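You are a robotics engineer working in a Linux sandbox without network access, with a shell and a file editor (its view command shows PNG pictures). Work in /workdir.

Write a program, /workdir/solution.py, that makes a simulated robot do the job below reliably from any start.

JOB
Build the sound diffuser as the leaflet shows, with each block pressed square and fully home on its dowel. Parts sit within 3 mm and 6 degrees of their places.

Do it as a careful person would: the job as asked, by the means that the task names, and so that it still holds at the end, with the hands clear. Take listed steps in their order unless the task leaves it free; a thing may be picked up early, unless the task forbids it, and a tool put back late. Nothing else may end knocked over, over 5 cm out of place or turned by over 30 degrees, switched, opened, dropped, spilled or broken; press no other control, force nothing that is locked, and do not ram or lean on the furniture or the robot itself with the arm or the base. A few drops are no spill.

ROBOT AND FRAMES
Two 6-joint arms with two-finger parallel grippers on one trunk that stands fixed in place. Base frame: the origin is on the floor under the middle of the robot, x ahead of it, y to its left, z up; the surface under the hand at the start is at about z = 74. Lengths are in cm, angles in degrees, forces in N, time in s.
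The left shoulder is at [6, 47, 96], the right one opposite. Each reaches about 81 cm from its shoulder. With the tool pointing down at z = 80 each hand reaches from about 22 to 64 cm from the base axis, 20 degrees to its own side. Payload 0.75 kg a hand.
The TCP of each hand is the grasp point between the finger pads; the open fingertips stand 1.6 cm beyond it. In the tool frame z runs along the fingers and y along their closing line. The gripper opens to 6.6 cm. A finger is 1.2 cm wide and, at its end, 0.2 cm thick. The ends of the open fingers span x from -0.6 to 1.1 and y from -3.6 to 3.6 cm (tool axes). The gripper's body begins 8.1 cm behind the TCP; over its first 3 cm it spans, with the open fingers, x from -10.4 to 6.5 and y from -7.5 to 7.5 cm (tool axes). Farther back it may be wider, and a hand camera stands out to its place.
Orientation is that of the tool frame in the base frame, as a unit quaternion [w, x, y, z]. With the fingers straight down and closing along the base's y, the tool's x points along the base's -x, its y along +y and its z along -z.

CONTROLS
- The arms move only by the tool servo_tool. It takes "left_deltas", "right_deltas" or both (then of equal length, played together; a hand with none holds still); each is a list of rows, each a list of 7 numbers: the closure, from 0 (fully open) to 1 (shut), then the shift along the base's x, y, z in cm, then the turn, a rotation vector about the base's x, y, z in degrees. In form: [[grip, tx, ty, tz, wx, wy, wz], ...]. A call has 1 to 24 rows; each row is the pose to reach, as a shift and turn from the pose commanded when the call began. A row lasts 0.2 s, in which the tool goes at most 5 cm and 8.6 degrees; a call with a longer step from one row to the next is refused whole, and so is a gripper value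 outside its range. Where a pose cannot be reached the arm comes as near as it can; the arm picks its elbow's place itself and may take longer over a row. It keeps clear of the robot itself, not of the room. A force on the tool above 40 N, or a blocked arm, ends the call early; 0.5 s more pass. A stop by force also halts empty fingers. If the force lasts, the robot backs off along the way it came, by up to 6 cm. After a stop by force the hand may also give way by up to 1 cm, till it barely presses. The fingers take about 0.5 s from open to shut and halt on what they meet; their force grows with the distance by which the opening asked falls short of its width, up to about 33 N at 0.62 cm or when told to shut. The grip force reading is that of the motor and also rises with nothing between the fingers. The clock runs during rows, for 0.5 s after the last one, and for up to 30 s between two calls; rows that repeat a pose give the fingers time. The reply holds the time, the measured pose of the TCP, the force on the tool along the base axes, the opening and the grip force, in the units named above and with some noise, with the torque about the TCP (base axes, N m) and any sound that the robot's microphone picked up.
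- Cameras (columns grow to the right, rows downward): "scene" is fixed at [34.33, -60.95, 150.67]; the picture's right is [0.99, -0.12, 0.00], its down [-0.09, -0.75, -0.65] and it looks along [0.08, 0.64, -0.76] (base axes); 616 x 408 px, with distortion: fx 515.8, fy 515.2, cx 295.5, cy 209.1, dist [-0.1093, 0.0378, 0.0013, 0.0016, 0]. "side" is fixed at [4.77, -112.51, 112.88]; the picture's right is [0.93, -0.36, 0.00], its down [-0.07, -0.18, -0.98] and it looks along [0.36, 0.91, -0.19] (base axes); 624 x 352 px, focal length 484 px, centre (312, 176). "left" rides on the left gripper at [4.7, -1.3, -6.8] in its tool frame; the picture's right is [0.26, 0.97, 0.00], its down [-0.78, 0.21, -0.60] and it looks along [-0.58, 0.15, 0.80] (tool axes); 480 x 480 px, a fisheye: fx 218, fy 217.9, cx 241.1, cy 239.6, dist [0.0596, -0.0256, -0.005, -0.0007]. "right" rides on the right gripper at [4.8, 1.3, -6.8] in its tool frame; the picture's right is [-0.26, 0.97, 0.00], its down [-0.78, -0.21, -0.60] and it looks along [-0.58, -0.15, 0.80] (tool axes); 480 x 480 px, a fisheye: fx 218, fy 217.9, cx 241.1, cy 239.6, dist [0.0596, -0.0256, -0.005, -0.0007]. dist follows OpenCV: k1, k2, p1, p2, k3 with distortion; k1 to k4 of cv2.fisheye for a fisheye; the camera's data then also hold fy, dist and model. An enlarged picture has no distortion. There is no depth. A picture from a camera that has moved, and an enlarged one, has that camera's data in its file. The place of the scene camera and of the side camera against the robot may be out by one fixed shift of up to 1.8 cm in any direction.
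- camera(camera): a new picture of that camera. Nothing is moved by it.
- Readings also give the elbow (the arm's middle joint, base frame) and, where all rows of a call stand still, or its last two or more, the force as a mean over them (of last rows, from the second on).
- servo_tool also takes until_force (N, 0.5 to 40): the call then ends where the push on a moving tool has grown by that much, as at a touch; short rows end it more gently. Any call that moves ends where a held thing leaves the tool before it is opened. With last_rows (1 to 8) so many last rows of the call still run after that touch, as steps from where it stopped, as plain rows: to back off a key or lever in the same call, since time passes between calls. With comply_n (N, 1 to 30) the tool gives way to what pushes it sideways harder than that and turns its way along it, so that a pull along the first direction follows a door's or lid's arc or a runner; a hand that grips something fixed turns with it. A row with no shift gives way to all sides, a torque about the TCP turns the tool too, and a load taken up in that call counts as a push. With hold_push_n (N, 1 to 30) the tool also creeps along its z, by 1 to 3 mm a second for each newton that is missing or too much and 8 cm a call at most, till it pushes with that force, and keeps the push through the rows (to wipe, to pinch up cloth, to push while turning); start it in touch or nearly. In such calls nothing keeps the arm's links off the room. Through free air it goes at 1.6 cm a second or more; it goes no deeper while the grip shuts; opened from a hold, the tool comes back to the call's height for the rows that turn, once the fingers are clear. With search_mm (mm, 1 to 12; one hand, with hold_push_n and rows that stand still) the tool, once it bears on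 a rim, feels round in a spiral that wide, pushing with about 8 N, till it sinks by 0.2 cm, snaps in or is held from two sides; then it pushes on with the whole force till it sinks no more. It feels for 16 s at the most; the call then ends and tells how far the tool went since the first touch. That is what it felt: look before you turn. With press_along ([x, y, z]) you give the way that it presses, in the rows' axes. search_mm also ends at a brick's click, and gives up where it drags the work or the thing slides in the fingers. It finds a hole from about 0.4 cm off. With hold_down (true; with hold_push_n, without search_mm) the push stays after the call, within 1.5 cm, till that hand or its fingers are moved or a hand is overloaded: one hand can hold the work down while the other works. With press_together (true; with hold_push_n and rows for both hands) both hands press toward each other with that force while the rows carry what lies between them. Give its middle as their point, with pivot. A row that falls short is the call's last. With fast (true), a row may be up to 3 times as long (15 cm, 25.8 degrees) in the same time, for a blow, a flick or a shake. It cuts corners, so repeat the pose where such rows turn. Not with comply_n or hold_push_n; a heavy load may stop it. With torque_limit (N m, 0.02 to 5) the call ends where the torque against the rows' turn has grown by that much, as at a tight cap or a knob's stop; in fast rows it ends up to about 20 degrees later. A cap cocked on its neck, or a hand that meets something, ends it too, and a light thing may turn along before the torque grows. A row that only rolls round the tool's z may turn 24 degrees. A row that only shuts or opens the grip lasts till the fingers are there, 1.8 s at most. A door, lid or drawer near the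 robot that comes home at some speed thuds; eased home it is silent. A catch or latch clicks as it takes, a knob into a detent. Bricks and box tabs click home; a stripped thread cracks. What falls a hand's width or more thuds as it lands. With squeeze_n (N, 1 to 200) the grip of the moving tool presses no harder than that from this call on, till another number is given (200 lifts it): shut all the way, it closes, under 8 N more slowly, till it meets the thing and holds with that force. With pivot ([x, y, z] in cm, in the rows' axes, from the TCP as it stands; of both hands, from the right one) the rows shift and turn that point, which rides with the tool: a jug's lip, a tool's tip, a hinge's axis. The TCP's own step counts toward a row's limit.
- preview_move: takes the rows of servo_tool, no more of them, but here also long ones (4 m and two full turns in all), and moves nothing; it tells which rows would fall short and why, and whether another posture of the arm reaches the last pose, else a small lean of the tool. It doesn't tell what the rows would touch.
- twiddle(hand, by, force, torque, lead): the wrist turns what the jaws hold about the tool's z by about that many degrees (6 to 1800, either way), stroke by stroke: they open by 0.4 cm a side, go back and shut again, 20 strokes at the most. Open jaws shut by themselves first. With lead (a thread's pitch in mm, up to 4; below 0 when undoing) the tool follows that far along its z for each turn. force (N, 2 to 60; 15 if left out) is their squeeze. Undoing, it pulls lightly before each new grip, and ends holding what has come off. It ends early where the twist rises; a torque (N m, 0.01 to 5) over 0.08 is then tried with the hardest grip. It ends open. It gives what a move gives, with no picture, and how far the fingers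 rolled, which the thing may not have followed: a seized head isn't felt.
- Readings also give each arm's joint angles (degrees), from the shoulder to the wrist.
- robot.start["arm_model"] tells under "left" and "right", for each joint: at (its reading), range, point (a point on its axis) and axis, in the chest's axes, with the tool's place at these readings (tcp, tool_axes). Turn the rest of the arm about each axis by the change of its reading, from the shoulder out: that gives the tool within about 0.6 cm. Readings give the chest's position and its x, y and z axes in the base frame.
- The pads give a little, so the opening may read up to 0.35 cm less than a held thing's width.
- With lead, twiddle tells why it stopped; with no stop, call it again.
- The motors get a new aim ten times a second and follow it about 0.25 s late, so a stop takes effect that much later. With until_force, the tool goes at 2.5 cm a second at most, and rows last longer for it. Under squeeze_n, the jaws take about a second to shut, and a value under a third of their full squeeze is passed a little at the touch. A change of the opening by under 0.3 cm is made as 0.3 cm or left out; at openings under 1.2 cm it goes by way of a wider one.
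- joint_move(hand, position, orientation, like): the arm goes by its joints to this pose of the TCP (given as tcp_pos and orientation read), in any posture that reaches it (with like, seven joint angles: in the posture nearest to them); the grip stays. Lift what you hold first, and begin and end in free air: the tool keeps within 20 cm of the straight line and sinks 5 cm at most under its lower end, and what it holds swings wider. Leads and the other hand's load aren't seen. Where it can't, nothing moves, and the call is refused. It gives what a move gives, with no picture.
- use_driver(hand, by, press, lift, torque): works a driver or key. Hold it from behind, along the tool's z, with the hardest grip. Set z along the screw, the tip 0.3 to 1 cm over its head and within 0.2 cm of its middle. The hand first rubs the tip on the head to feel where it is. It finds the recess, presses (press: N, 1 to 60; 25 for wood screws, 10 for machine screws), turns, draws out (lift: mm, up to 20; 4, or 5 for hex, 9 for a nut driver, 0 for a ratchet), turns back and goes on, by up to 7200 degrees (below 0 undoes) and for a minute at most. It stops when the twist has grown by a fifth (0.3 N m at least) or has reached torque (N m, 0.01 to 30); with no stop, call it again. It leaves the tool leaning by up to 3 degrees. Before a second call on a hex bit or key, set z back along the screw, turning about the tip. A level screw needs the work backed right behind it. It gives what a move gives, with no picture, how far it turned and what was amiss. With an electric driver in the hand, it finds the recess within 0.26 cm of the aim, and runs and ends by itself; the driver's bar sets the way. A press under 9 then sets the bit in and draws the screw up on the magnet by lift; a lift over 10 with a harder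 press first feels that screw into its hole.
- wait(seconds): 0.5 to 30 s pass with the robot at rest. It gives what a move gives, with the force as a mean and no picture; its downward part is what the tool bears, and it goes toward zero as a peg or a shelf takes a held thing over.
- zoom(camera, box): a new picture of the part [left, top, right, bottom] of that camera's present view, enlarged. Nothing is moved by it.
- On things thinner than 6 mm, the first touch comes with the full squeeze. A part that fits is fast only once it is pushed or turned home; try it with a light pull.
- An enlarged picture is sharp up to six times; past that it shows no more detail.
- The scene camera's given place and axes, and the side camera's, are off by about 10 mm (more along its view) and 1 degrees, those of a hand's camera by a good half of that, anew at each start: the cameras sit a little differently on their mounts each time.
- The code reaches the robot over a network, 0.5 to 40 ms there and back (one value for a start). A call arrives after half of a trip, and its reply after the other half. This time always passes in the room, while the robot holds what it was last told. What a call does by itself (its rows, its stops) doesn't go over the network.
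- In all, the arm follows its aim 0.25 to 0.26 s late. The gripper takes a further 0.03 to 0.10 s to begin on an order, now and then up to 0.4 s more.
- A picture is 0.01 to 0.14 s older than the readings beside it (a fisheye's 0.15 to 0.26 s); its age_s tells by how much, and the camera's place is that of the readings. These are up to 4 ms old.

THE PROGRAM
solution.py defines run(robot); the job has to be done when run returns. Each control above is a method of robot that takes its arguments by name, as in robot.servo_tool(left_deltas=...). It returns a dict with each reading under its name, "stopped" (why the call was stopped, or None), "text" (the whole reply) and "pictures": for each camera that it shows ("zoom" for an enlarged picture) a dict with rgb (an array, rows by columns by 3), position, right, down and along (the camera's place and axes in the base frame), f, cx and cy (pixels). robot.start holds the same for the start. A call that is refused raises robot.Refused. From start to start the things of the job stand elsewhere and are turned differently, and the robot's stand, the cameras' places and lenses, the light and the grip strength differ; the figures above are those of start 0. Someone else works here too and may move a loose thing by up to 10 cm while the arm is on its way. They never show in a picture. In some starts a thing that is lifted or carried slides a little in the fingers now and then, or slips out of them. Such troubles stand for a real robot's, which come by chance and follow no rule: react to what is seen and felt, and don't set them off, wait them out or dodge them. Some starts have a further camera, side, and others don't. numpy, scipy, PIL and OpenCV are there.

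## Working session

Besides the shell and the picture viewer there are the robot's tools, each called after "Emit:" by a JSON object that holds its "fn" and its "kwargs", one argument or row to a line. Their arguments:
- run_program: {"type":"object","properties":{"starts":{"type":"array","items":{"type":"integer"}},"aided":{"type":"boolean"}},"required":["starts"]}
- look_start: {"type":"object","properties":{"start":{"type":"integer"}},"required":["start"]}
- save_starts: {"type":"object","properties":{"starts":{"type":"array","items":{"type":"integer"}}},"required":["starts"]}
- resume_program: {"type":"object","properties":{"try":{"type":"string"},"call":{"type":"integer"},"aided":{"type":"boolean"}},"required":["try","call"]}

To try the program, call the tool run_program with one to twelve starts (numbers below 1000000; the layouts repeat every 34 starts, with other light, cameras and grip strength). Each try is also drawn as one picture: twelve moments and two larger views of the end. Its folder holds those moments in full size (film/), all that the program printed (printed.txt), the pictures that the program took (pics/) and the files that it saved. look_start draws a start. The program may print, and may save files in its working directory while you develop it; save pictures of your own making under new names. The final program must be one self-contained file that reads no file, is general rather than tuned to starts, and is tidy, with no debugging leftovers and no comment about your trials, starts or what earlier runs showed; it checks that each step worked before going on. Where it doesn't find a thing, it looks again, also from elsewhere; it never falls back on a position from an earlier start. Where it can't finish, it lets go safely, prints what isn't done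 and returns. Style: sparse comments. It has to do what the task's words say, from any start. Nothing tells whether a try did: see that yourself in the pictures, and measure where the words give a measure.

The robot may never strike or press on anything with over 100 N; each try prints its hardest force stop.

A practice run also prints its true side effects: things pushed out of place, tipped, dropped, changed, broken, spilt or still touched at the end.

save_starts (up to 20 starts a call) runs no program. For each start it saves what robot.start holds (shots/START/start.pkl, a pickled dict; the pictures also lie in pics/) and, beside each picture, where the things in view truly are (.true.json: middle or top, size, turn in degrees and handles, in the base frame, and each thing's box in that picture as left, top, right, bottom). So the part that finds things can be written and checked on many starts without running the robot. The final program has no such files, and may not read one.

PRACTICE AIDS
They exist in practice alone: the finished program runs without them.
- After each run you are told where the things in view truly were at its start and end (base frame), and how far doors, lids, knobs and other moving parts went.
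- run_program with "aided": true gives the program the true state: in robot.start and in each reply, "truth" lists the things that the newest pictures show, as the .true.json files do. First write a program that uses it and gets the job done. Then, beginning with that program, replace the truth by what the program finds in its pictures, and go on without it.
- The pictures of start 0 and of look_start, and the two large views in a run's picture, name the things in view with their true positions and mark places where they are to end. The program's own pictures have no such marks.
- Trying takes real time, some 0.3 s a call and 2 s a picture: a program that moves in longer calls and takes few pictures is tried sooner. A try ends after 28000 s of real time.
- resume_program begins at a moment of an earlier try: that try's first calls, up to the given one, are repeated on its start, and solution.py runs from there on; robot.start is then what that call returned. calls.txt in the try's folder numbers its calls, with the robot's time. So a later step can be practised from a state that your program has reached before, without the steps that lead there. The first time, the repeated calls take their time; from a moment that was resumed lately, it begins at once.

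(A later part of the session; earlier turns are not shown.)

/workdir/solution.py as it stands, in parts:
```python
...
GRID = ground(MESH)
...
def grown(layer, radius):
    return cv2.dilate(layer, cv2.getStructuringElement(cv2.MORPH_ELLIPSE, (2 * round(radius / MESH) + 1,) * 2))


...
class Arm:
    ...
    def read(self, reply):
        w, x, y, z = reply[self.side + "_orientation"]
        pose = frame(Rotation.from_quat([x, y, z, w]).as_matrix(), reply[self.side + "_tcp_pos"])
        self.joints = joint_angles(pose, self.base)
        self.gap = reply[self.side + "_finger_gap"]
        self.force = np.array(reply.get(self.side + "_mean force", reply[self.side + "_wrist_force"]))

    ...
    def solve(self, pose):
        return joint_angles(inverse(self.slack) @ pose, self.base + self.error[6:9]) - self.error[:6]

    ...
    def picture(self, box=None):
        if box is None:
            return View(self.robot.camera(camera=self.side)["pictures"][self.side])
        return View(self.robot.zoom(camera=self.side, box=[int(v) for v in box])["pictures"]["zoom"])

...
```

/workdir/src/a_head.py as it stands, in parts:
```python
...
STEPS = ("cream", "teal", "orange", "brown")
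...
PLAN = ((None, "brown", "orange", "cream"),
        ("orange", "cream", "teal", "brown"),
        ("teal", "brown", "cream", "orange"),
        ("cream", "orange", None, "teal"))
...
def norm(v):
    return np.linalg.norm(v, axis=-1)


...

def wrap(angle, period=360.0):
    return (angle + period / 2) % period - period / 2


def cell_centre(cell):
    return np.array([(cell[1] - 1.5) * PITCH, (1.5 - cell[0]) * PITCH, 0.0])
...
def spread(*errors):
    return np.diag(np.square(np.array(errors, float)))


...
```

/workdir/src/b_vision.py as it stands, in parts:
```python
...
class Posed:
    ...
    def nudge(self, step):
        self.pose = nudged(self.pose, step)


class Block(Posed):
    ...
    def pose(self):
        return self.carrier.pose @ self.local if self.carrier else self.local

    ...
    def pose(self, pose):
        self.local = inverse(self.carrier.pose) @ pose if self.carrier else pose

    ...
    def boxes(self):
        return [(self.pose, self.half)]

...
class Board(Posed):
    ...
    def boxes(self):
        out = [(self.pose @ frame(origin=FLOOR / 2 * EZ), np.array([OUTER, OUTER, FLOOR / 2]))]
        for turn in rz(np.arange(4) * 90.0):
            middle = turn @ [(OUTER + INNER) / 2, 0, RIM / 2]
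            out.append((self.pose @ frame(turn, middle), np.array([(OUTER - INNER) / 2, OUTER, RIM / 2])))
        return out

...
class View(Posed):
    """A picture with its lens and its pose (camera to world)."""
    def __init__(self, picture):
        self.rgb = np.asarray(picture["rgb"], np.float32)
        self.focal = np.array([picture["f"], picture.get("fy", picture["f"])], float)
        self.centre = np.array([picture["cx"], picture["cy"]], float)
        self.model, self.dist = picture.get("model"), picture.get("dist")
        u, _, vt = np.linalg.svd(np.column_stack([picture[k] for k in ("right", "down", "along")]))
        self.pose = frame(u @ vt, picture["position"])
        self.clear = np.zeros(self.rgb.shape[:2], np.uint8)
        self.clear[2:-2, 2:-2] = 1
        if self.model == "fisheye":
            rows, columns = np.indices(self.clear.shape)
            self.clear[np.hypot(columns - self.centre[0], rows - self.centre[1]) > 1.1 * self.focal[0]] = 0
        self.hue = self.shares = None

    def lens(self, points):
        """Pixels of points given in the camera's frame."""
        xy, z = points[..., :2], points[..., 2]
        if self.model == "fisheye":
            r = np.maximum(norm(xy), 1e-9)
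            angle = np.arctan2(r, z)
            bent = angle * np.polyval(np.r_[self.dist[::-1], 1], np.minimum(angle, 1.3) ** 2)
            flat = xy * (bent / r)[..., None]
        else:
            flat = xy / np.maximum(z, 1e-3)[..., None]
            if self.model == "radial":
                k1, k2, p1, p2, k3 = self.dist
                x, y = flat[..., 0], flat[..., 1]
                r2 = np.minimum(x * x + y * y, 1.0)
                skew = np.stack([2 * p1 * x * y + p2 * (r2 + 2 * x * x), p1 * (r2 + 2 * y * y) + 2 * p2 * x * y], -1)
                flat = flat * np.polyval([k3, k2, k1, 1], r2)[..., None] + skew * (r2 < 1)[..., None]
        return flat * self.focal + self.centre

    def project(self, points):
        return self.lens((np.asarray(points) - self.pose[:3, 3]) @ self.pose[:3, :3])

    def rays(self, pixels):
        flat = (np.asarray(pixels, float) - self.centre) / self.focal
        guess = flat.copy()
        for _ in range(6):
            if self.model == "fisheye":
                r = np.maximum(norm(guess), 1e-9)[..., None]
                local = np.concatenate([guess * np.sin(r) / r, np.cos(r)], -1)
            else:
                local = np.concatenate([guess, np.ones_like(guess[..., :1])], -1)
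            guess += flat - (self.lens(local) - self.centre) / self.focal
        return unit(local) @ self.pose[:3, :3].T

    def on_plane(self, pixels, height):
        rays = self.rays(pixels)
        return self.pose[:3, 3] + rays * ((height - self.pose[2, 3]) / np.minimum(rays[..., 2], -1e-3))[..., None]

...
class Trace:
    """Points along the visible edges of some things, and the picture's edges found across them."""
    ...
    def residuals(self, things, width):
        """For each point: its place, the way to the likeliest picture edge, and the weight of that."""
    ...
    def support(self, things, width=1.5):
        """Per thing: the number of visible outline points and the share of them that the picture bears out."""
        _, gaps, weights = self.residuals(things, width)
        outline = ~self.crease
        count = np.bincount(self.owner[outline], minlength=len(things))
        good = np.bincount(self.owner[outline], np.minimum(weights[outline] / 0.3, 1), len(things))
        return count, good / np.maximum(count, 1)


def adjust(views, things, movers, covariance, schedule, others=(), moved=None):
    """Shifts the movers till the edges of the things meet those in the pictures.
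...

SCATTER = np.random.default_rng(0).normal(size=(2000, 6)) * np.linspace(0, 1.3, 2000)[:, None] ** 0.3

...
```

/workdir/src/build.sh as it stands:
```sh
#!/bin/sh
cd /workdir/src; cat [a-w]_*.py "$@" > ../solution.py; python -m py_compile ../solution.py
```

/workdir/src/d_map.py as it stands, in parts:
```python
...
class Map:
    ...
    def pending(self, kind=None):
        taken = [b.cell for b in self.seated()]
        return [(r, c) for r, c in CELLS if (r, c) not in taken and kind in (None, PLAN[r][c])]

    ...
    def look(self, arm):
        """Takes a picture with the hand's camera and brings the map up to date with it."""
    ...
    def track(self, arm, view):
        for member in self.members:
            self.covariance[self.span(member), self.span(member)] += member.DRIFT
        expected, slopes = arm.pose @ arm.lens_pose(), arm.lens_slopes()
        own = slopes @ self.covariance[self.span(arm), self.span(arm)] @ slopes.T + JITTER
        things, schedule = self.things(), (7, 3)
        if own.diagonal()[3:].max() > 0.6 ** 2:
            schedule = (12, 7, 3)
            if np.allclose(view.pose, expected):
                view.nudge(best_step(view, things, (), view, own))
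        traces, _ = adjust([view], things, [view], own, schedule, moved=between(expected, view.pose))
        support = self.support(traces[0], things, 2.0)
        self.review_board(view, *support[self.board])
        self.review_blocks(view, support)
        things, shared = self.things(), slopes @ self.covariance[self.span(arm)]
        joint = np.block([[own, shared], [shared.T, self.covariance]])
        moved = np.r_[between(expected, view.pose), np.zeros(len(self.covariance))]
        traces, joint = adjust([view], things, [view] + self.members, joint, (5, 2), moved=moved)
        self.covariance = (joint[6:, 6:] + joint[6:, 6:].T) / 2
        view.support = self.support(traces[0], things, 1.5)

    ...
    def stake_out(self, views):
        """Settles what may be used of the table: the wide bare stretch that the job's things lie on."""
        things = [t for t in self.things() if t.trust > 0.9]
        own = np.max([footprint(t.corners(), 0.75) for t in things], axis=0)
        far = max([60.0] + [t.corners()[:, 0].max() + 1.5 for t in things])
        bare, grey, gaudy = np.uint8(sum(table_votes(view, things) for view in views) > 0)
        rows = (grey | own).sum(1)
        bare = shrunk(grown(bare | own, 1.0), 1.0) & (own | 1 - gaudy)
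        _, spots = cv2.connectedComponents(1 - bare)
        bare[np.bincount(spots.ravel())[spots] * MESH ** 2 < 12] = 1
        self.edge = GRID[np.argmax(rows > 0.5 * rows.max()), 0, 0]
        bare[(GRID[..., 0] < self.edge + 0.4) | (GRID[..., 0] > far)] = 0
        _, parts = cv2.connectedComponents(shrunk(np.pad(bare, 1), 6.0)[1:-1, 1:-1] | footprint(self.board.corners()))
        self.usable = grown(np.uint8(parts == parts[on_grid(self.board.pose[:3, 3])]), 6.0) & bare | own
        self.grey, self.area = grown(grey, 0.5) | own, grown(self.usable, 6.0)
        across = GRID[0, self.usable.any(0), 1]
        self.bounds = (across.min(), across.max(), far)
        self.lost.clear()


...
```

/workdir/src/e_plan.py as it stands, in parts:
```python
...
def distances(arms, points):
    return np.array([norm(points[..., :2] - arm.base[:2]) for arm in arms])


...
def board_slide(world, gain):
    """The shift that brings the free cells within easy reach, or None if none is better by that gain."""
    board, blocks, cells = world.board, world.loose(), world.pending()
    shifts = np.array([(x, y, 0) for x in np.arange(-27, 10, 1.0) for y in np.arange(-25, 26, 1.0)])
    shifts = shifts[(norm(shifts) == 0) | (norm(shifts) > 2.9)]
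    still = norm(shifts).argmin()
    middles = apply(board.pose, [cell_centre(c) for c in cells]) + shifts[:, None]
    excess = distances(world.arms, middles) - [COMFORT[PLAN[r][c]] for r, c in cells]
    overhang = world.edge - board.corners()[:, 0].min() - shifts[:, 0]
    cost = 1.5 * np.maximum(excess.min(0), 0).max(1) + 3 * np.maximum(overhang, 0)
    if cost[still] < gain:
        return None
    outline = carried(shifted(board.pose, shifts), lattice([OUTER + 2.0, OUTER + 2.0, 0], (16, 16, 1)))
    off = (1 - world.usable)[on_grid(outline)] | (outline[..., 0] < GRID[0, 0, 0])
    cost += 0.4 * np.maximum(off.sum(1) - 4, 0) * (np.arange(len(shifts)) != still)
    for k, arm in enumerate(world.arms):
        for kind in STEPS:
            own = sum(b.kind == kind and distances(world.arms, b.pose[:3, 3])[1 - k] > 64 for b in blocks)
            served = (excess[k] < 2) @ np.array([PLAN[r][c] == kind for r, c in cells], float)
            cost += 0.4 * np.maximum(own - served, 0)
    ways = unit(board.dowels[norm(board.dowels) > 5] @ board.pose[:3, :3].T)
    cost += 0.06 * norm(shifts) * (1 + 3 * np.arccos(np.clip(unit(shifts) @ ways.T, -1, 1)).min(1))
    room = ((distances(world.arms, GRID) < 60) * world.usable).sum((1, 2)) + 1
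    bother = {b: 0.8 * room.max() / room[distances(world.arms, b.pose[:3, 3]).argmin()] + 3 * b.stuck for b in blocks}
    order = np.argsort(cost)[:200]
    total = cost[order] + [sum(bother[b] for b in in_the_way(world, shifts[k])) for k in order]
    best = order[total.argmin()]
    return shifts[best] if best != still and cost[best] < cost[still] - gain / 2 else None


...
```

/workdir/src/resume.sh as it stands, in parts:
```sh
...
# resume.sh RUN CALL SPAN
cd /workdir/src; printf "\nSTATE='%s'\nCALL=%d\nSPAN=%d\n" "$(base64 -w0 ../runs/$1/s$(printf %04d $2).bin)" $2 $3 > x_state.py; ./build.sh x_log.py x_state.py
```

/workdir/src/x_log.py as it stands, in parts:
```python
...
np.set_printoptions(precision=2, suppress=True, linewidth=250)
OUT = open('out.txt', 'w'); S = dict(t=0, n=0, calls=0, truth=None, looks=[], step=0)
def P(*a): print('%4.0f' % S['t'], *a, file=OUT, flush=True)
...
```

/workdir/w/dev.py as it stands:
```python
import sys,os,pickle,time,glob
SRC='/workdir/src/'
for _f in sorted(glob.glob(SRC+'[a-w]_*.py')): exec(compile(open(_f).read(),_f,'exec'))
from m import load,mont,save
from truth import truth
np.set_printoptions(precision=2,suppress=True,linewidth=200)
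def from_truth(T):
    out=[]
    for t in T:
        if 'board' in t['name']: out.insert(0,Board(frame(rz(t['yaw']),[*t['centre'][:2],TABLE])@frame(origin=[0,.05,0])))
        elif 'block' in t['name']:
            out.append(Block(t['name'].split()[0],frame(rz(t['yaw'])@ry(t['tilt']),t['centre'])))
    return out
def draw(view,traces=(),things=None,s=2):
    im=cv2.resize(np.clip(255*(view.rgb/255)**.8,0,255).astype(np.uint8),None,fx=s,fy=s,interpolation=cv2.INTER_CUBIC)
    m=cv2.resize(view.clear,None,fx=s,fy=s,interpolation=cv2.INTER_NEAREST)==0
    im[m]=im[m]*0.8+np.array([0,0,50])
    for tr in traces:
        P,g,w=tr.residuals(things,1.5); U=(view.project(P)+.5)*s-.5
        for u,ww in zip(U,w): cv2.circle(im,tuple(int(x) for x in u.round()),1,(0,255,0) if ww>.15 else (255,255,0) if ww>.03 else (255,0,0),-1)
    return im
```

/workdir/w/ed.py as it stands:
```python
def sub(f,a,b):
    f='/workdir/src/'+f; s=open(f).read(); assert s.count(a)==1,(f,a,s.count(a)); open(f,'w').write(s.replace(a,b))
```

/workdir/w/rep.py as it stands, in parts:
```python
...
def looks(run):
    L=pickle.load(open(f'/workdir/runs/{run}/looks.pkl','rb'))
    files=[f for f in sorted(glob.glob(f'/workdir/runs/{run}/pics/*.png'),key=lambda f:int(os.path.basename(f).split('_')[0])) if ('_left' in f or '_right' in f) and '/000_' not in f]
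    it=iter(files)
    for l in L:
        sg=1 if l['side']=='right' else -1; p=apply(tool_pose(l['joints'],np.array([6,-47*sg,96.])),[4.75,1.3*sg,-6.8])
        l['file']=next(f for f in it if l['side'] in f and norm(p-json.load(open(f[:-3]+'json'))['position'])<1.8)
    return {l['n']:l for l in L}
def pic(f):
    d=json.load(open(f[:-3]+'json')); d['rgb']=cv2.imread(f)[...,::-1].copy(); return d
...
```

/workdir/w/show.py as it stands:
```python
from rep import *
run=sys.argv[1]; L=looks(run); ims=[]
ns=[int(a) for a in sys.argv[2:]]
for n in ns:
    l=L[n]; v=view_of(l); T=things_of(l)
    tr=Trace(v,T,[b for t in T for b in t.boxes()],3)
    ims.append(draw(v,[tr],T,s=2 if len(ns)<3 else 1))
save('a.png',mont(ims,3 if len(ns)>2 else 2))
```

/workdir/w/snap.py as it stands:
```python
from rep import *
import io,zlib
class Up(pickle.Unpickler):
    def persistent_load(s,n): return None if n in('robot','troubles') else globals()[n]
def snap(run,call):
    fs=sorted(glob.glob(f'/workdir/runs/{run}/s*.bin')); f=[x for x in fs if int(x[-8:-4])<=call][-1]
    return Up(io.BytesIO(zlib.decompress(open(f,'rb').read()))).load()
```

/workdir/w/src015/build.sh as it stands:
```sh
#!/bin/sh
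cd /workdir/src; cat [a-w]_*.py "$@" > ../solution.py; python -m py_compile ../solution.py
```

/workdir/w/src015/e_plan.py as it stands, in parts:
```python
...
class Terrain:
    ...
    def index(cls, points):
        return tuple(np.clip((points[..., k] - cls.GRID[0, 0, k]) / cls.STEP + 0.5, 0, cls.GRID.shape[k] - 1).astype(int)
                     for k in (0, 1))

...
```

```bash
cd /workdir/runs; grep -n "brown(5[0-9]\.[0-9],3[0-9]\|SURVEYED" 029_start5507/out.txt | cut -c1-200; echo; awk '$1>=70 && $1<=200' 029_start5359/out.txt | cut -c1-200 | head -48
```

```text
15:  74 SURVEYED [-61.25  34.    69.14] cr2.5/8.0 cr2.5/8.0 cr2.5/8.0 te2.5/3.2 te2.5/3.8 te2.5/4.0 or2.5/0.0 or2.5/3.2 or2.5/3.2 br2.5/2.2 br2.5/0.0 or2.0/6.2 br2.5/2.9 cr0.8/3.2
311: 745    v139 c481 r n15 sup 0.90/244 slack 0.02/0.12 +brown(53.7,34.7,76.0)
338: 801    v149 c521 l n15 sup 0.82/235 slack 0.05/0.19 brown(53.6,34.6,76.0)0.3
339: 803    v150 c523 l n15 sup 0.81/213 slack 0.04/0.26 brown(53.7,34.7,76.0)0.4
342: 808    drop brown(53.7,34.7,76.0)
343: 808    v151 c527 l n14 sup 0.61/85 slack 0.03/0.20 load 1.00 [0. 0. 0.] brown(53.7,34.7,76.0)0.4
384: 914    v168 c595 r n15 sup 0.93/250 slack 0.03/0.10 +brown(52.1,33.7,76.0)
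444:1033    v190 c680 r n15 sup 0.84/683 slack 0.03/0.24 brown(52.1,33.9,76.0)0.3
451:1046 FETCH  left brown(52.1,33.9,76.0) cost 2.3 tilt 30 open 5.0 hole 0.0 q [-13.  63.  46.  -8. 101. -16.]
452:1056    drop brown(52.1,33.7,76.0)
453:1056    v193 c693 l n14 sup 0.60/149 slack 0.02/0.04 brown(52.1,33.7,76.0)0.2
463:1099    v198 c713 r n15 sup 0.94/127 slack 0.06/0.10 +brown(53.3,33.8,76.0)
493:1164 FETCH  left brown(53.4,33.9,76.0) cost 2.8 tilt 30 open 5.0 hole 0.0 q [-19.  31. 112.  46.  13. 115.]
494:1174    v209 c763 l n15 sup 0.11/46 slack 0.02/0.03 brown(53.4,33.8,76.0)0.1
495:1174 FETCH  left brown(53.4,33.8,76.0) cost 2.7 tilt 30 open 5.0 hole 0.0 q [-19.  32. 111.  48.  13. -68.]
496:1177    drop brown(53.4,33.8,76.0)
497:1177    v210 c765 l n14 sup 0.06/40 slack 0.00/0.00 brown(53.4,33.8,76.0)0.1
519:1245    v221 c803 r n15 sup 0.91/256 slack 0.05/0.07 +brown(52.0,34.3,76.0)
527:1258    v225 c813 r n15 sup 0.79/310 slack 0.03/0.08 load 0.93 [ 0. -0.  0.] brown(52.0,34.2,76.0)0.6
551:1299 FETCH  left brown(52.0,34.2,76.0) cost 2.3 tilt 30 open 5.0 hole 0.0 q [-12.  63.  47.  -8. 101. -16.]
552:1309    v233 c850 l n15 sup 0.36/101 slack 0.01/0.05 brown(51.9,34.0,76.0)0.1
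553:1309 FETCH  left brown(51.9,34.0,76.0) cost 2.3 tilt 30 open 5.0 hole 0.0 q [-12.  63.  47.  -8. 100. -17.]
554:1312    drop brown(52.0,33.9,76.0)
555:1312    v234 c852 l n14 sup 0.32/70 slack 0.04/0.07 brown(52.0,33.9,76.0)0.3

  70    v013 c46 l n14 sup 0.96/404 slack 0.02/0.08
  74    v014 c48 l n14 sup 0.91/468 slack 0.04/0.12
  74 SURVEYED [-62.5   37.25  70.89] cr2.5/8.0 cr2.5/8.0 te2.5/0.0 or2.5/5.1 br2.5/3.2 br2.5/0.0 br2.5/6.8 cr2.3/8.0 or2.5/5.1 or2.5/8.0 te2.5/3.5 te2.5/3.2 or2.5/5.0 cr0.9/3.2
  74 SEARCH 0 [3, 3, 4, 3] board 2.5
  88    v015 c53 r n14 sup 0.90/15 slack 0.04/0.10
  88 SEARCH 1 [3, 3, 4, 3] board 2.5
  92    v016 c55 r n15 sup 0.92/452 slack 0.02/0.05 +cream(28.1,-20.7,75.5)
  92 SEARCH 2 [3, 3, 4, 3] board 2.5
  99    v017 c58 r n15 sup 0.00/0 slack 0.00/0.00
  99 SEARCH 3 [3, 3, 4, 3] board 2.5
 104    v018 c60 r n14 sup 0.86/412 slack 0.09/0.15 cream(28.1,-20.8,75.5)0.3
 104 SEARCH 4 [3, 3, 4, 3] board 2.5
 107    v019 c62 r n14 sup 0.98/220 slack 0.02/0.08
 107 SEARCH 5 [3, 3, 4, 3] board 2.5
 116    v020 c67 l n14 sup 0.95/335 slack 0.08/0.10
 116 SEARCH 6 [3, 3, 4, 3] board 2.5
 124    v021 c71 r n14 sup 0.93/464 slack 0.03/0.03
 124 SEARCH 7 [3, 3, 4, 3] board 2.5
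 133    v022 c75 l n14 sup 0.96/244 slack 0.08/0.12
 133 SEARCH 8 [3, 3, 4, 3] board 2.5
 138    v023 c77 l n14 sup 0.91/424 slack 0.09/0.28
 138 SEARCH 9 [3, 3, 4, 3] board 2.5
 147    drop cream(43.0,-27.1,75.5)
 147    v024 c82 r n14 sup 0.94/183 slack 0.09/0.09 +cream(43.2,-27.0,76.6)
 147 SEARCH 10 [2, 3, 4, 3] board 2.5
 151    v025 c84 r n14 sup 0.92/462 slack 0.04/0.14
 151 SEARCH 11 [2, 3, 4, 3] board 2.5
 154    v026 c86 r n14 sup 0.88/126 slack 0.06/0.08
 154 SEARCH 12 [2, 3, 4, 3] board 2.5
 157    v027 c88 r n14 sup 0.94/135 slack 0.02/0.07
 157 SEARCH 13 [2, 3, 4, 3] board 2.5
 160    v028 c90 r n14 sup 0.97/30 slack 0.05/0.13
 160 SEARCH 14 [2, 3, 4, 3] board 2.5
 166    v029 c92 r n14 sup 0.94/61 slack 0.03/0.04
 166 SEARCH 15 [2, 3, 4, 3] board 2.5
 172    v030 c95 r n14 sup 0.95/136 slack 0.03/0.03 +cream(43.0,-27.1,75.5)
 172 FETCH aside right brown(40.2,-20.7,76.0) cost 1.0 tilt 0 open 5.0 hole 4.0 q [ 37.  34. 101.   3.  46.  60.]
 177    v031 c98 r n14 sup 0.95/302 slack 0.04/0.06
 180    v032 c100 r n14 sup 0.92/298 slack 0.07/0.11 cream(28.1,-20.4,75.5)0.5
 182       line miss [ 0.01  0.04 -0.09]
 184       gap 3.94
 186    v033 c104 r n14 sup 0.81/104 slack 0.04/0.08 load 0.94 [0. 0. 0.]
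 186 PLACE lying [ 48.67 -39.99] 0 tilt 0
 196    v034 c107 r n15 sup 0.84/64 slack 0.06/0.13 load 0.95 [-0.   -0.    0.01] +cream(28.7,-15.1,75.5)
 198       line miss [-0.06  0.01  0.19]
```

```bash
cd /workdir/w; python show.py 029_start5433 89 90 91 92 95 96; cat > q4.py <<'E'
from snap import *
import os
out=[]
for run in sorted(os.listdir('/workdir/runs')):
    if run[:3] not in('024','027','028','029'): continue
    f=sorted(glob.glob(f'/workdir/runs/{run}/s*.bin'))[0]
    J=snap(run,int(f[-8:-4])); out.append((int(run.split('start')[1])%34,float(J.world.edge)))
print(sorted(out))
E
python q4.py; cat rep.py | head -40
```

```text
[(0, 24.75), (3, 25.0), (6, 25.25), (9, 24.75), (12, 24.75), (14, 29.5), (14, 29.5), (15, 25.25), (17, 24.75), (18, 24.75), (19, 25.0), (19, 25.25), (20, 29.5), (21, 30.0), (21, 30.0), (21, 30.25), (22, 30.0), (23, 25.0), (24, 29.5), (24, 29.5), (25, 25.25), (27, 29.75), (27, 29.75), (28, 25.25), (29, 24.75), (30, 25.0), (30, 25.25), (31, 25.25), (32, 29.75), (32, 30.0), (33, 25.0), (33, 25.25)]
from dev import *
import json
def looks(run):
    L=pickle.load(open(f'/workdir/runs/{run}/looks.pkl','rb'))
    files=[f for f in sorted(glob.glob(f'/workdir/runs/{run}/pics/*.png'),key=lambda f:int(os.path.basename(f).split('_')[0])) if ('_left' in f or '_right' in f) and '/000_' not in f]
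    it=iter(files)
    for l in L:
        sg=1 if l['side']=='right' else -1; p=apply(tool_pose(l['joints'],np.array([6,-47*sg,96.])),[4.75,1.3*sg,-6.8])
        l['file']=next(f for f in it if l['side'] in f and norm(p-json.load(open(f[:-3]+'json'))['position'])<1.8)
    return {l['n']:l for l in L}
def pic(f):
    d=json.load(open(f[:-3]+'json')); d['rgb']=cv2.imread(f)[...,::-1].copy(); return d
def masked(v,l,margin=5):
    a=Arm.__new__(Arm); sg=1 if l['side']=='right' else -1
    tool=tool_pose(l['joints']+l['error'][:6],np.array([6,-47*sg,96.])+l['error'][6:9])
    v.pose=inverse(tool)@l['pose']
    pieces=[np.vstack(p) for f in finger_sections(l['gap']) for p in zip(f,f[1:])]
    for p in pieces+[BODY[0,0]+CORNERS*BODY[0,1]*[1,.2,1]+y*EY for y in range(-6,7,3)]: v.cover(v.clear,p,0,margin)
    v.pose=l['pose']; return v
def view_of(l):
    v=masked(View(pic(l['file'])),l); v.classify(l['grey']); return v
def things_of(l):
    B=Board(l['board']); out=[B]
    for k,p,c,t,h,held in l['blocks']:
        if not held: out.append(Block(k,p))
    return out
if __name__=='__main__':
    L=looks(sys.argv[1]); x,y=np.meshgrid(np.arange(95,15,-.125),np.arange(80,-80,-.125),indexing='ij'); P=np.stack([x,y,0*x+74],-1)
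    best=np.full(x.shape,1e9); im=np.zeros(x.shape+(3,))
    for n in range(1,15):
        v=view_of(L[n]); px=v.project(P); d=np.where(v.is_clear(px),norm(P-v.pose[:3,3]),1e9); m=d<best; im[m]=v.pick(v.rgb,px)[m]; best=np.minimum(best,d)
    im=np.uint8(255*(im/255)**.7).copy()
    for X in range(20,95,10): cv2.line(im,(0,(95-X)*8),(1280,(95-X)*8),(255,255,255)); cv2.putText(im,str(X),(2,(95-X)*8-2),0,.4,(255,255,0))
    for Y in range(-70,80,10): cv2.line(im,((80-Y)*8,0),((80-Y)*8,640),(255,255,255)); cv2.putText(im,str(Y),((80-Y)*8+2,12),0,.4,(255,255,0))
    save('a.png',im)
```

View /workdir/w/a.png

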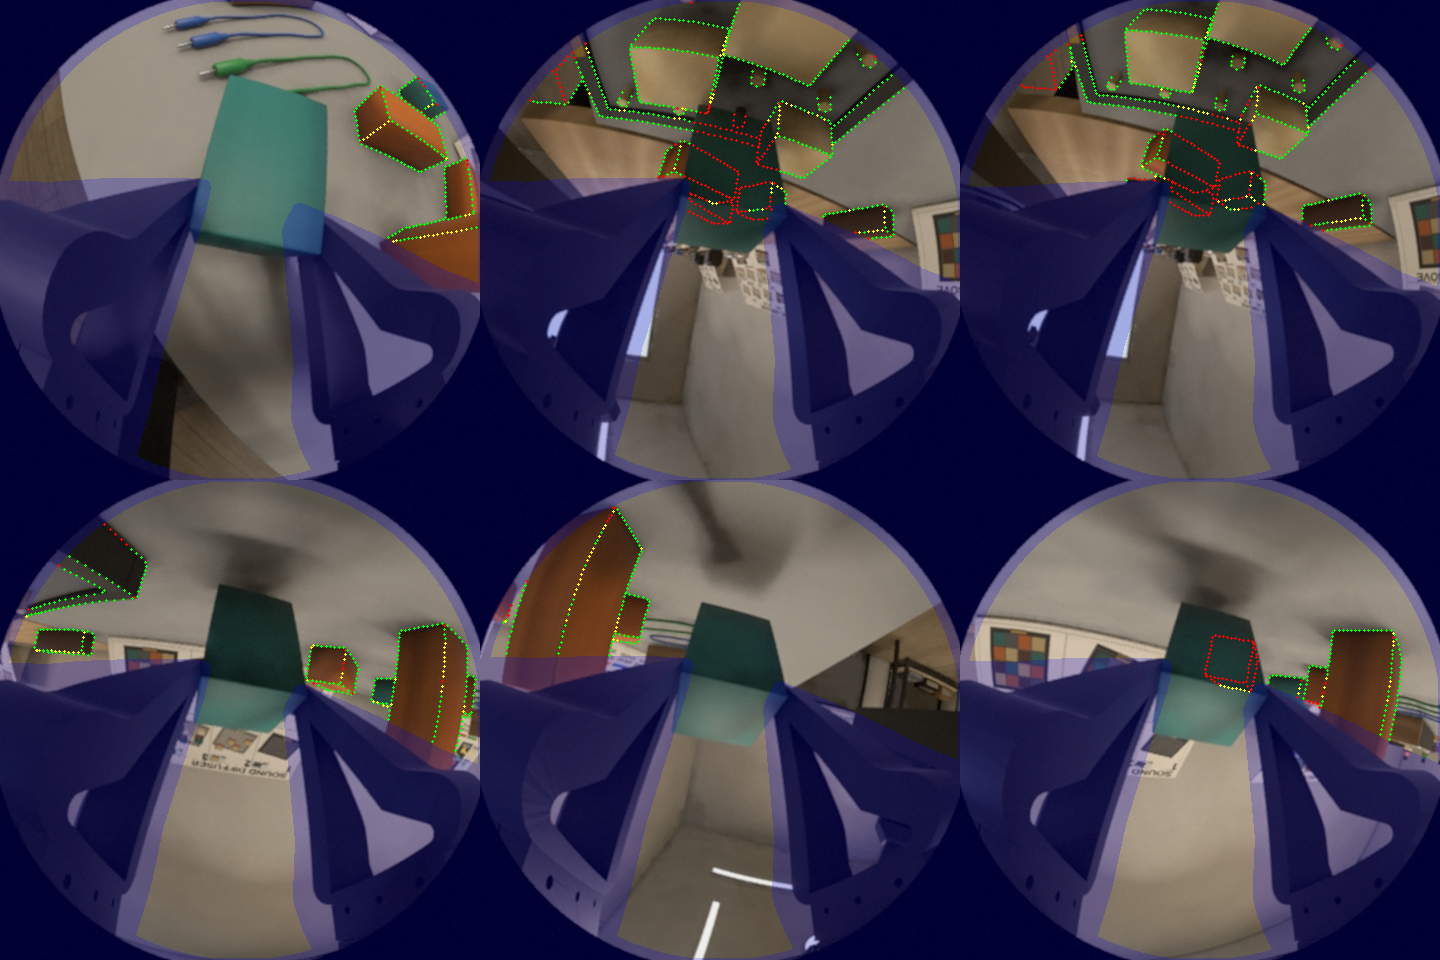

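```bash
cd /workdir/w; python - <<'E'
from ed import sub
sub('d_map.py', "self.grey, self.area = grown(grey, 0.5) | own, grown(self.usable, 6.0)\n", "self.grey, self.area = grown(grey, 0.5) | own, grown(self.usable, 6.0) * (GRID[..., 0] > self.edge)\n")
E
cd ../src; ./build.sh; cd ..; wc solution.py; awk 'length>120' solution.py | wc -l; grep -n "open(\|pickle\|truth\|print(\|import \|TODO\|debug" solution.py; python -m pyflakes solution.py 2>&1 | head; python - <<'E'
import ast,re
s=open('/workdir/solution.py').read(); t=ast.parse(s)
names=set()
for n in ast.walk(t):
    if isinstance(n,(ast.FunctionDef,ast.ClassDef)): names.add(n.name)
    if isinstance(n,ast.Name) and isinstance(n.ctx,ast.Store): names.add(n.id)
    if isinstance(n,ast.Attribute) and isinstance(n.ctx,ast.Store): names.add(n.attr)
print('used once:',[n for n in names if len(re.findall(r'\b'+re.escape(n)+r'\b',s))<2])
E
grep -n "#" solution.py | cut -c1-150; cd w; OMP_NUM_THREADS=1 timeout 300 python mock.py 5 2>&1 | tail -2;  python -c "print([ (s, s%34) for s in (71401,71438,71475,71512,71549,71586,71623,71660,71697,71734,71771,71774)])"
```

```text
  2086  12633 103608 solution.py
0
2:import itertools
4:import cv2
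5:import numpy as np
6:from scipy.linalg import block_diag
7:from scipy.spatial.transform import Rotation
151:def footprint(corners, margin=0.0):
685:    beside = np.any([footprint(t.corners(), 3.0) for t in known], axis=0) * area
1183:        own = np.max([footprint(t.corners(), 0.75) for t in things], axis=0)
1192:        _, parts = cv2.connectedComponents(shrunk(np.pad(bare, 1), 6.0)[1:-1, 1:-1] | footprint(self.board.corners()))
1497:    return footprint(np.vstack([board.corners(), board.corners() + shift]), margin)
1823:                reserved = shared | swept(world.board, 0, 3.0) | footprint(block.corners(), 8.0)
2081:        print("Stopped by", repr(error))
2086:            print("Not done:", label, ", ".join(f"row {r + 1} column {c + 1}" for r, c in cells))
python3.13: No module named pyflakes
used once: ['wrap']
13:# The leaflet's view from above; the yellow plate lies below the last row.
25:# ---------------------------------------------------------------- geometry
156:# ---------------------------------------------------------------- things
294:# ---------------------------------------------------------------- pictures
298:# Log red and log blue against green, relative to the grey table, and log lightness relative to the picture.
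299:# Rows of class, means, spreads and correlations; second rows stand for sheen, warm light and dark grey.
562:# ---------------------------------------------------------------- finding things
740:# ---------------------------------------------------------------- arms
745:OPEN, PINCH, NARROW = 6.6, 5.0, 1.6  # openings: in full, for going round a block and for pressing on one
746:PAD, TIP = 0.9, 1.7  # from the TCP to the middle of the pads and to their ends
747:# Sections of a finger in the tool frame: z, half width, and its inner and outer face beyond half the gap.
750:# Middles and half sizes in the tool frame: rail, camera, motor, bracket and wrist.
753:# How far each joint rests from its command after it has turned backward and forward.
755:STIFFNESS = np.array([3.5, 3.5, 5.0, 1.5, 1.5, 1.5])  # N m per degree
756:FIRM = 35.0  # N, as read; the robot stops at 40
809:        self.error = np.zeros(self.size)  # joint offsets, base shift, camera mount
810:        self.slack = np.eye(4)  # what the newest picture showed beyond the calibration
959:# ---------------------------------------------------------------- the map
963:SURE = 3.0  # log odds at which a hole's place counts as known
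975:        self.bounds = (-66.0, 66.0, 66.0)  # right, left and far
1226:# ---------------------------------------------------------------- planning
1229:STAND = (17.5, 88.5)  # front and top of the robot's own stand
1230:# From a shoulder to a cell, within which a block can be lifted over its neighbours and lowered with ease.
1232:# Square, askew and at a stretch: the cost that will do, angles askew, changes of lean,
1233:# how far the pads are drawn back, how near to an edge they may come, and the caution.
1614:# ---------------------------------------------------------------- the job
1616:# Places to look from: x, y toward the arm's side, z, outward tilt and roll.
1675:    # Moving about
1680:            arm.adrift = True  # a stop resets the commanded pose of the idle hand too
1717:    # Looking
1770:    # Making room
1876:    # Handling blocks
5 left 0 mv 29 park 3 X 1  sim 1164 cpu 42 r [-12. -10.]
[(71401, 1), (71438, 4), (71475, 7), (71512, 10), (71549, 13), (71586, 16), (71623, 19), (71660, 22), (71697, 25), (71734, 28), (71771, 31), (71774, 0)]
```

```bash
cd /workdir; grep -n '"scene"\|"side"\|radial\|\.rays(\|on_plane(\|adjust(' solution.py | cut -c1-170; python - <<'E'
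import ast
t=ast.parse(open('/workdir/solution.py').read())
for f in ast.walk(t):
    if isinstance(f,ast.FunctionDef):
        st={n.id for n in ast.walk(f) if isinstance(n,ast.Name) and isinstance(n.ctx,ast.Store)}|{a.arg for a in f.args.args}
        ld={n.id for n in ast.walk(f) if isinstance(n,ast.Name) and isinstance(n.ctx,ast.Load)}
        u=st-ld-{'_','self'}
        if u: print(f.name,f.lineno,u)
ld={n.attr for n in ast.walk(t) if isinstance(n,ast.Attribute) and isinstance(n.ctx,ast.Load)}
print('attrs never read',{n.attr for n in ast.walk(t) if isinstance(n,ast.Attribute) and isinstance(n.ctx,ast.Store)}-ld)
E
```

```text
338:            if self.model == "radial":
361:    def on_plane(self, pixels, height):
362:        rays = self.rays(pixels)
495:def adjust(views, things, movers, covariance, schedule, others=(), moved=None):
557:    traces, _ = adjust([view], [thing], [thing], covariance, (reach, reach / 2, 2), others)
606:            traces, _ = adjust([view], things, [board], spread(1, 1, 1, 2, 2, 4), (12, 7, 4, 2))
684:    middles = view.on_plane(dice.choice(pixels, 200000), TABLE + dice.uniform(2, 17, 200000))
1098:        traces, _ = adjust([view], things, [view], own, schedule, moved=between(expected, view.pose))
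1105:        traces, joint = adjust([view], things, [view] + self.members, joint, (5, 2), moved=moved)
board_slide 1466 {'arm'}
outline 230 {'eye'}
support 486 {'gaps'}
attrs never read set()
```

```bash
cd /workdir/w; cp ../solution.py old_solution.py; python - <<'E'
from ed import sub
sub('a_head.py', '''def wrap(angle, period=360.0):
    return (angle + period / 2) % period - period / 2


''', '')
sub('x_log.py', "OUT = open(", "wrap = lambda a, p=360.0: (a + p / 2) % p - p / 2\nOUT = open(")
sub('b_vision.py', '''            flat = xy / np.maximum(z, 1e-3)[..., None]
            if self.model == "radial":
                k1, k2, p1, p2, k3 = self.dist
                x, y = flat[..., 0], flat[..., 1]
                r2 = np.minimum(x * x + y * y, 1.0)
                skew = np.stack([2 * p1 * x * y + p2 * (r2 + 2 * x * x), p1 * (r2 + 2 * y * y) + 2 * p2 * x * y], -1)
                flat = flat * np.polyval([k3, k2, k1, 1], r2)[..., None] + skew * (r2 < 1)[..., None]
''', '''            flat = xy / np.maximum(z, 1e-3)[..., None]
''')
sub('b_vision.py', '''            if self.model == "fisheye":
                r = np.maximum(norm(guess), 1e-9)[..., None]
                local = np.concatenate([guess * np.sin(r) / r, np.cos(r)], -1)
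            else:
                local = np.concatenate([guess, np.ones_like(guess[..., :1])], -1)
''', '''            r = np.maximum(norm(guess), 1e-9)[..., None]
            local = np.concatenate([guess * np.sin(r) / r, np.cos(r)], -1)
''')
sub('b_vision.py', "_, gaps, weights = self.residuals(things, width)\n        outline", "_, _, weights = self.residuals(things, width)\n        outline")
sub('e_plan.py', '''    for k, arm in enumerate(world.arms):
        for kind in STEPS:
            own = sum(b.kind == kind and distances(world.arms, b.pose[:3, 3])[1 - k] > 64 for b in blocks)
            served = (excess[k] < 2) @ np.array([PLAN[r][c] == kind for r, c in cells], float)
            cost += 0.4 * np.maximum(own - served, 0)
''', '''    for side, kind in itertools.product((0, 1), STEPS):
        own = sum(b.kind == kind and distances(world.arms, b.pose[:3, 3])[1 - side] > 64 for b in blocks)
        served = (excess[side] < 2) @ np.array([PLAN[r][c] == kind for r, c in cells], float)
        cost += 0.4 * np.maximum(own - served, 0)
''')
s=open('/workdir/src/b_vision.py').read()
a=s.index('def adjust('); b=s.index('SCATTER =')
s=s[:a]+'''def adjust(view, things, movers, covariance, schedule, others=(), moved=None):
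    """Shifts the movers till the edges of the things meet those in the picture.

    covariance is that of the movers' errors (cm and degrees, world axes) and schedule lists how many
    pixels each pass searches. Returns the last trace and the new covariance.
    """
    starts = np.cumsum([0] + [m.size for m in movers])
    slot = dict(zip(movers, starts))
    stiffness = np.linalg.inv(covariance)
    moved = np.zeros(starts[-1]) if moved is None else moved
    owners = [t if t in slot else t.carrier if t.carrier in slot else None for t in things]
    columns = np.array([slot.get(o, -1) for o in owners])
    for reach in schedule:
        trace = Trace(view, things, [b for t in (*things, *others) for b in t.boxes()], reach)
        free = np.flatnonzero(columns[trace.owner] >= 0)
        spans = columns[trace.owner[free], None] + np.arange(6)
        for width in np.geomspace(max(reach * 0.8, 1.3), max(reach * 0.35, 1.0), 4):
            points, gaps, weights = trace.residuals(things, width)
            shifts = view.project(points[:, None] + 1e-3 * np.eye(3)) - view.project(points)[:, None]
            slope = np.einsum("eij,ej->ei", shifts, trace.normal) / 1e-3
            rows = np.zeros((len(points), len(moved)))
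            if view in slot:
                lever = points - view.pose[:3, 3]
                rows[:, slot[view]:slot[view] + 6] = -np.c_[slope, np.radians(np.cross(lever, slope))]
            origins = np.array([(o or t).pose[:3, 3] for o, t in zip(owners, things)])
            lever = points[free] - origins[trace.owner[free]]
            rows[free[:, None], spans] = np.c_[slope[free], np.radians(np.cross(lever, slope[free]))]
            weighted = rows.T * weights / width ** 2
            matrix = stiffness + weighted @ rows
            step = np.linalg.solve(matrix, weighted @ gaps - stiffness @ moved)
            moved = moved + step
            for m in movers:
                m.nudge(step[slot[m]:slot[m] + m.size])
    return trace, np.linalg.inv(matrix)


'''+s[b:]
s=s.replace('''    traces, _ = adjust([view], [thing], [thing], covariance, (reach, reach / 2, 2), others)
    count, support = traces[0].support([thing])''','''    trace, _ = adjust(view, [thing], [thing], covariance, (reach, reach / 2, 2), others)
    count, support = trace.support([thing])''')
s=s.replace('''            traces, _ = adjust([view], things, [board], spread(1, 1, 1, 2, 2, 4), (12, 7, 4, 2))
            count, support = traces[0].support(things)''','''            trace, _ = adjust(view, things, [board], spread(1, 1, 1, 2, 2, 4), (12, 7, 4, 2))
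            count, support = trace.support(things)''')
open('/workdir/src/b_vision.py','w').write(s)
s=open('/workdir/src/d_map.py').read()
s=s.replace('traces, _ = adjust([view],','trace, _ = adjust(view,').replace('traces, joint = adjust([view],','trace, joint = adjust(view,').replace('traces[0]','trace')
open('/workdir/src/d_map.py','w').write(s)
E
cd ../src; ./build.sh; grep -n "traces\|\[view\]," ../solution.py; sed -n '/^class View/,/def on_plane/p' ../solution.py | head -48
cd ../w; cat > q5.py <<'E'
import importlib.util, pickle, glob, json, io, zlib, os, copy, numpy as np, cv2
def load(p,n):
    sp=importlib.util.spec_from_file_location(n,p); m=importlib.util.module_from_spec(sp); sp.loader.exec_module(m); return m
A,B=load('old_solution.py','A'),load('../solution.py','B')
import rep
def state(M,f):
    class Up(pickle.Unpickler):
        def persistent_load(s,n): return None if n in('robot','troubles') else getattr(M,n)
    return Up(io.BytesIO(zlib.decompress(open(f,'rb').read()))).load()
worst=0;n=0
for run in ('029_start5433','029_start5211'):
    L=rep.looks(run)
    for f in sorted(glob.glob(f'/workdir/runs/{run}/s*.bin'))[::7]:
        call=int(f[-8:-4]); l=next((l for l in L.values() if l['call']>call),None)
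        if l is None: continue
        res=[]
        for M in (A,B):
            J=state(M,f); a=J.arms[l['side']=='left']; a.joints,a.gap=l['joints'],l['gap']
            a.picture=lambda box=None,M=M: M.View(rep.pic(l['file']))
            v=J.world.look(a); sl=M.board_slide(J.world,0.5) if J.world.pending() else None
            res.append(np.r_[v.pose.ravel(),J.world.board.pose.ravel(),np.ravel([b.pose for b in J.world.blocks]),J.world.covariance.diagonal(),[] if sl is None else sl, v.on_plane(np.array([[100.,120]]),76).ravel()])
        worst=max(worst,np.abs(res[0]-res[1]).max()); n+=1
print(n,worst)
E
OMP_NUM_THREADS=1 python q5.py 2>&1 | tail -5
```

```text
1080:        trace, _ = adjust(view, things, [view], own, schedule, moved=between(expected, view.pose))
class View(Posed):
    """A picture with its lens and its pose (camera to world)."""

    def __init__(self, picture):
        self.rgb = np.asarray(picture["rgb"], np.float32)
        self.focal = np.array([picture["f"], picture.get("fy", picture["f"])], float)
        self.centre = np.array([picture["cx"], picture["cy"]], float)
        self.model, self.dist = picture.get("model"), picture.get("dist")
        u, _, vt = np.linalg.svd(np.column_stack([picture[k] for k in ("right", "down", "along")]))
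        self.pose = frame(u @ vt, picture["position"])
        self.clear = np.zeros(self.rgb.shape[:2], np.uint8)
        self.clear[2:-2, 2:-2] = 1
        if self.model == "fisheye":
            rows, columns = np.indices(self.clear.shape)
            self.clear[np.hypot(columns - self.centre[0], rows - self.centre[1]) > 1.1 * self.focal[0]] = 0
        self.hue = self.shares = None

    def lens(self, points):
        """Pixels of points given in the camera's frame."""
        xy, z = points[..., :2], points[..., 2]
        if self.model == "fisheye":
            r = np.maximum(norm(xy), 1e-9)
            angle = np.arctan2(r, z)
            bent = angle * np.polyval(np.r_[self.dist[::-1], 1], np.minimum(angle, 1.3) ** 2)
            flat = xy * (bent / r)[..., None]
        else:
            flat = xy / np.maximum(z, 1e-3)[..., None]
        return flat * self.focal + self.centre

    def project(self, points):
        return self.lens((np.asarray(points) - self.pose[:3, 3]) @ self.pose[:3, :3])

    def rays(self, pixels):
        flat = (np.asarray(pixels, float) - self.centre) / self.focal
        guess = flat.copy()
        for _ in range(6):
            r = np.maximum(norm(guess), 1e-9)[..., None]
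            local = np.concatenate([guess * np.sin(r) / r, np.cos(r)], -1)
            guess += flat - (self.lens(local) - self.centre) / self.focal
        return unit(local) @ self.pose[:3, :3].T

    def on_plane(self, pixels, height):
28 0
```

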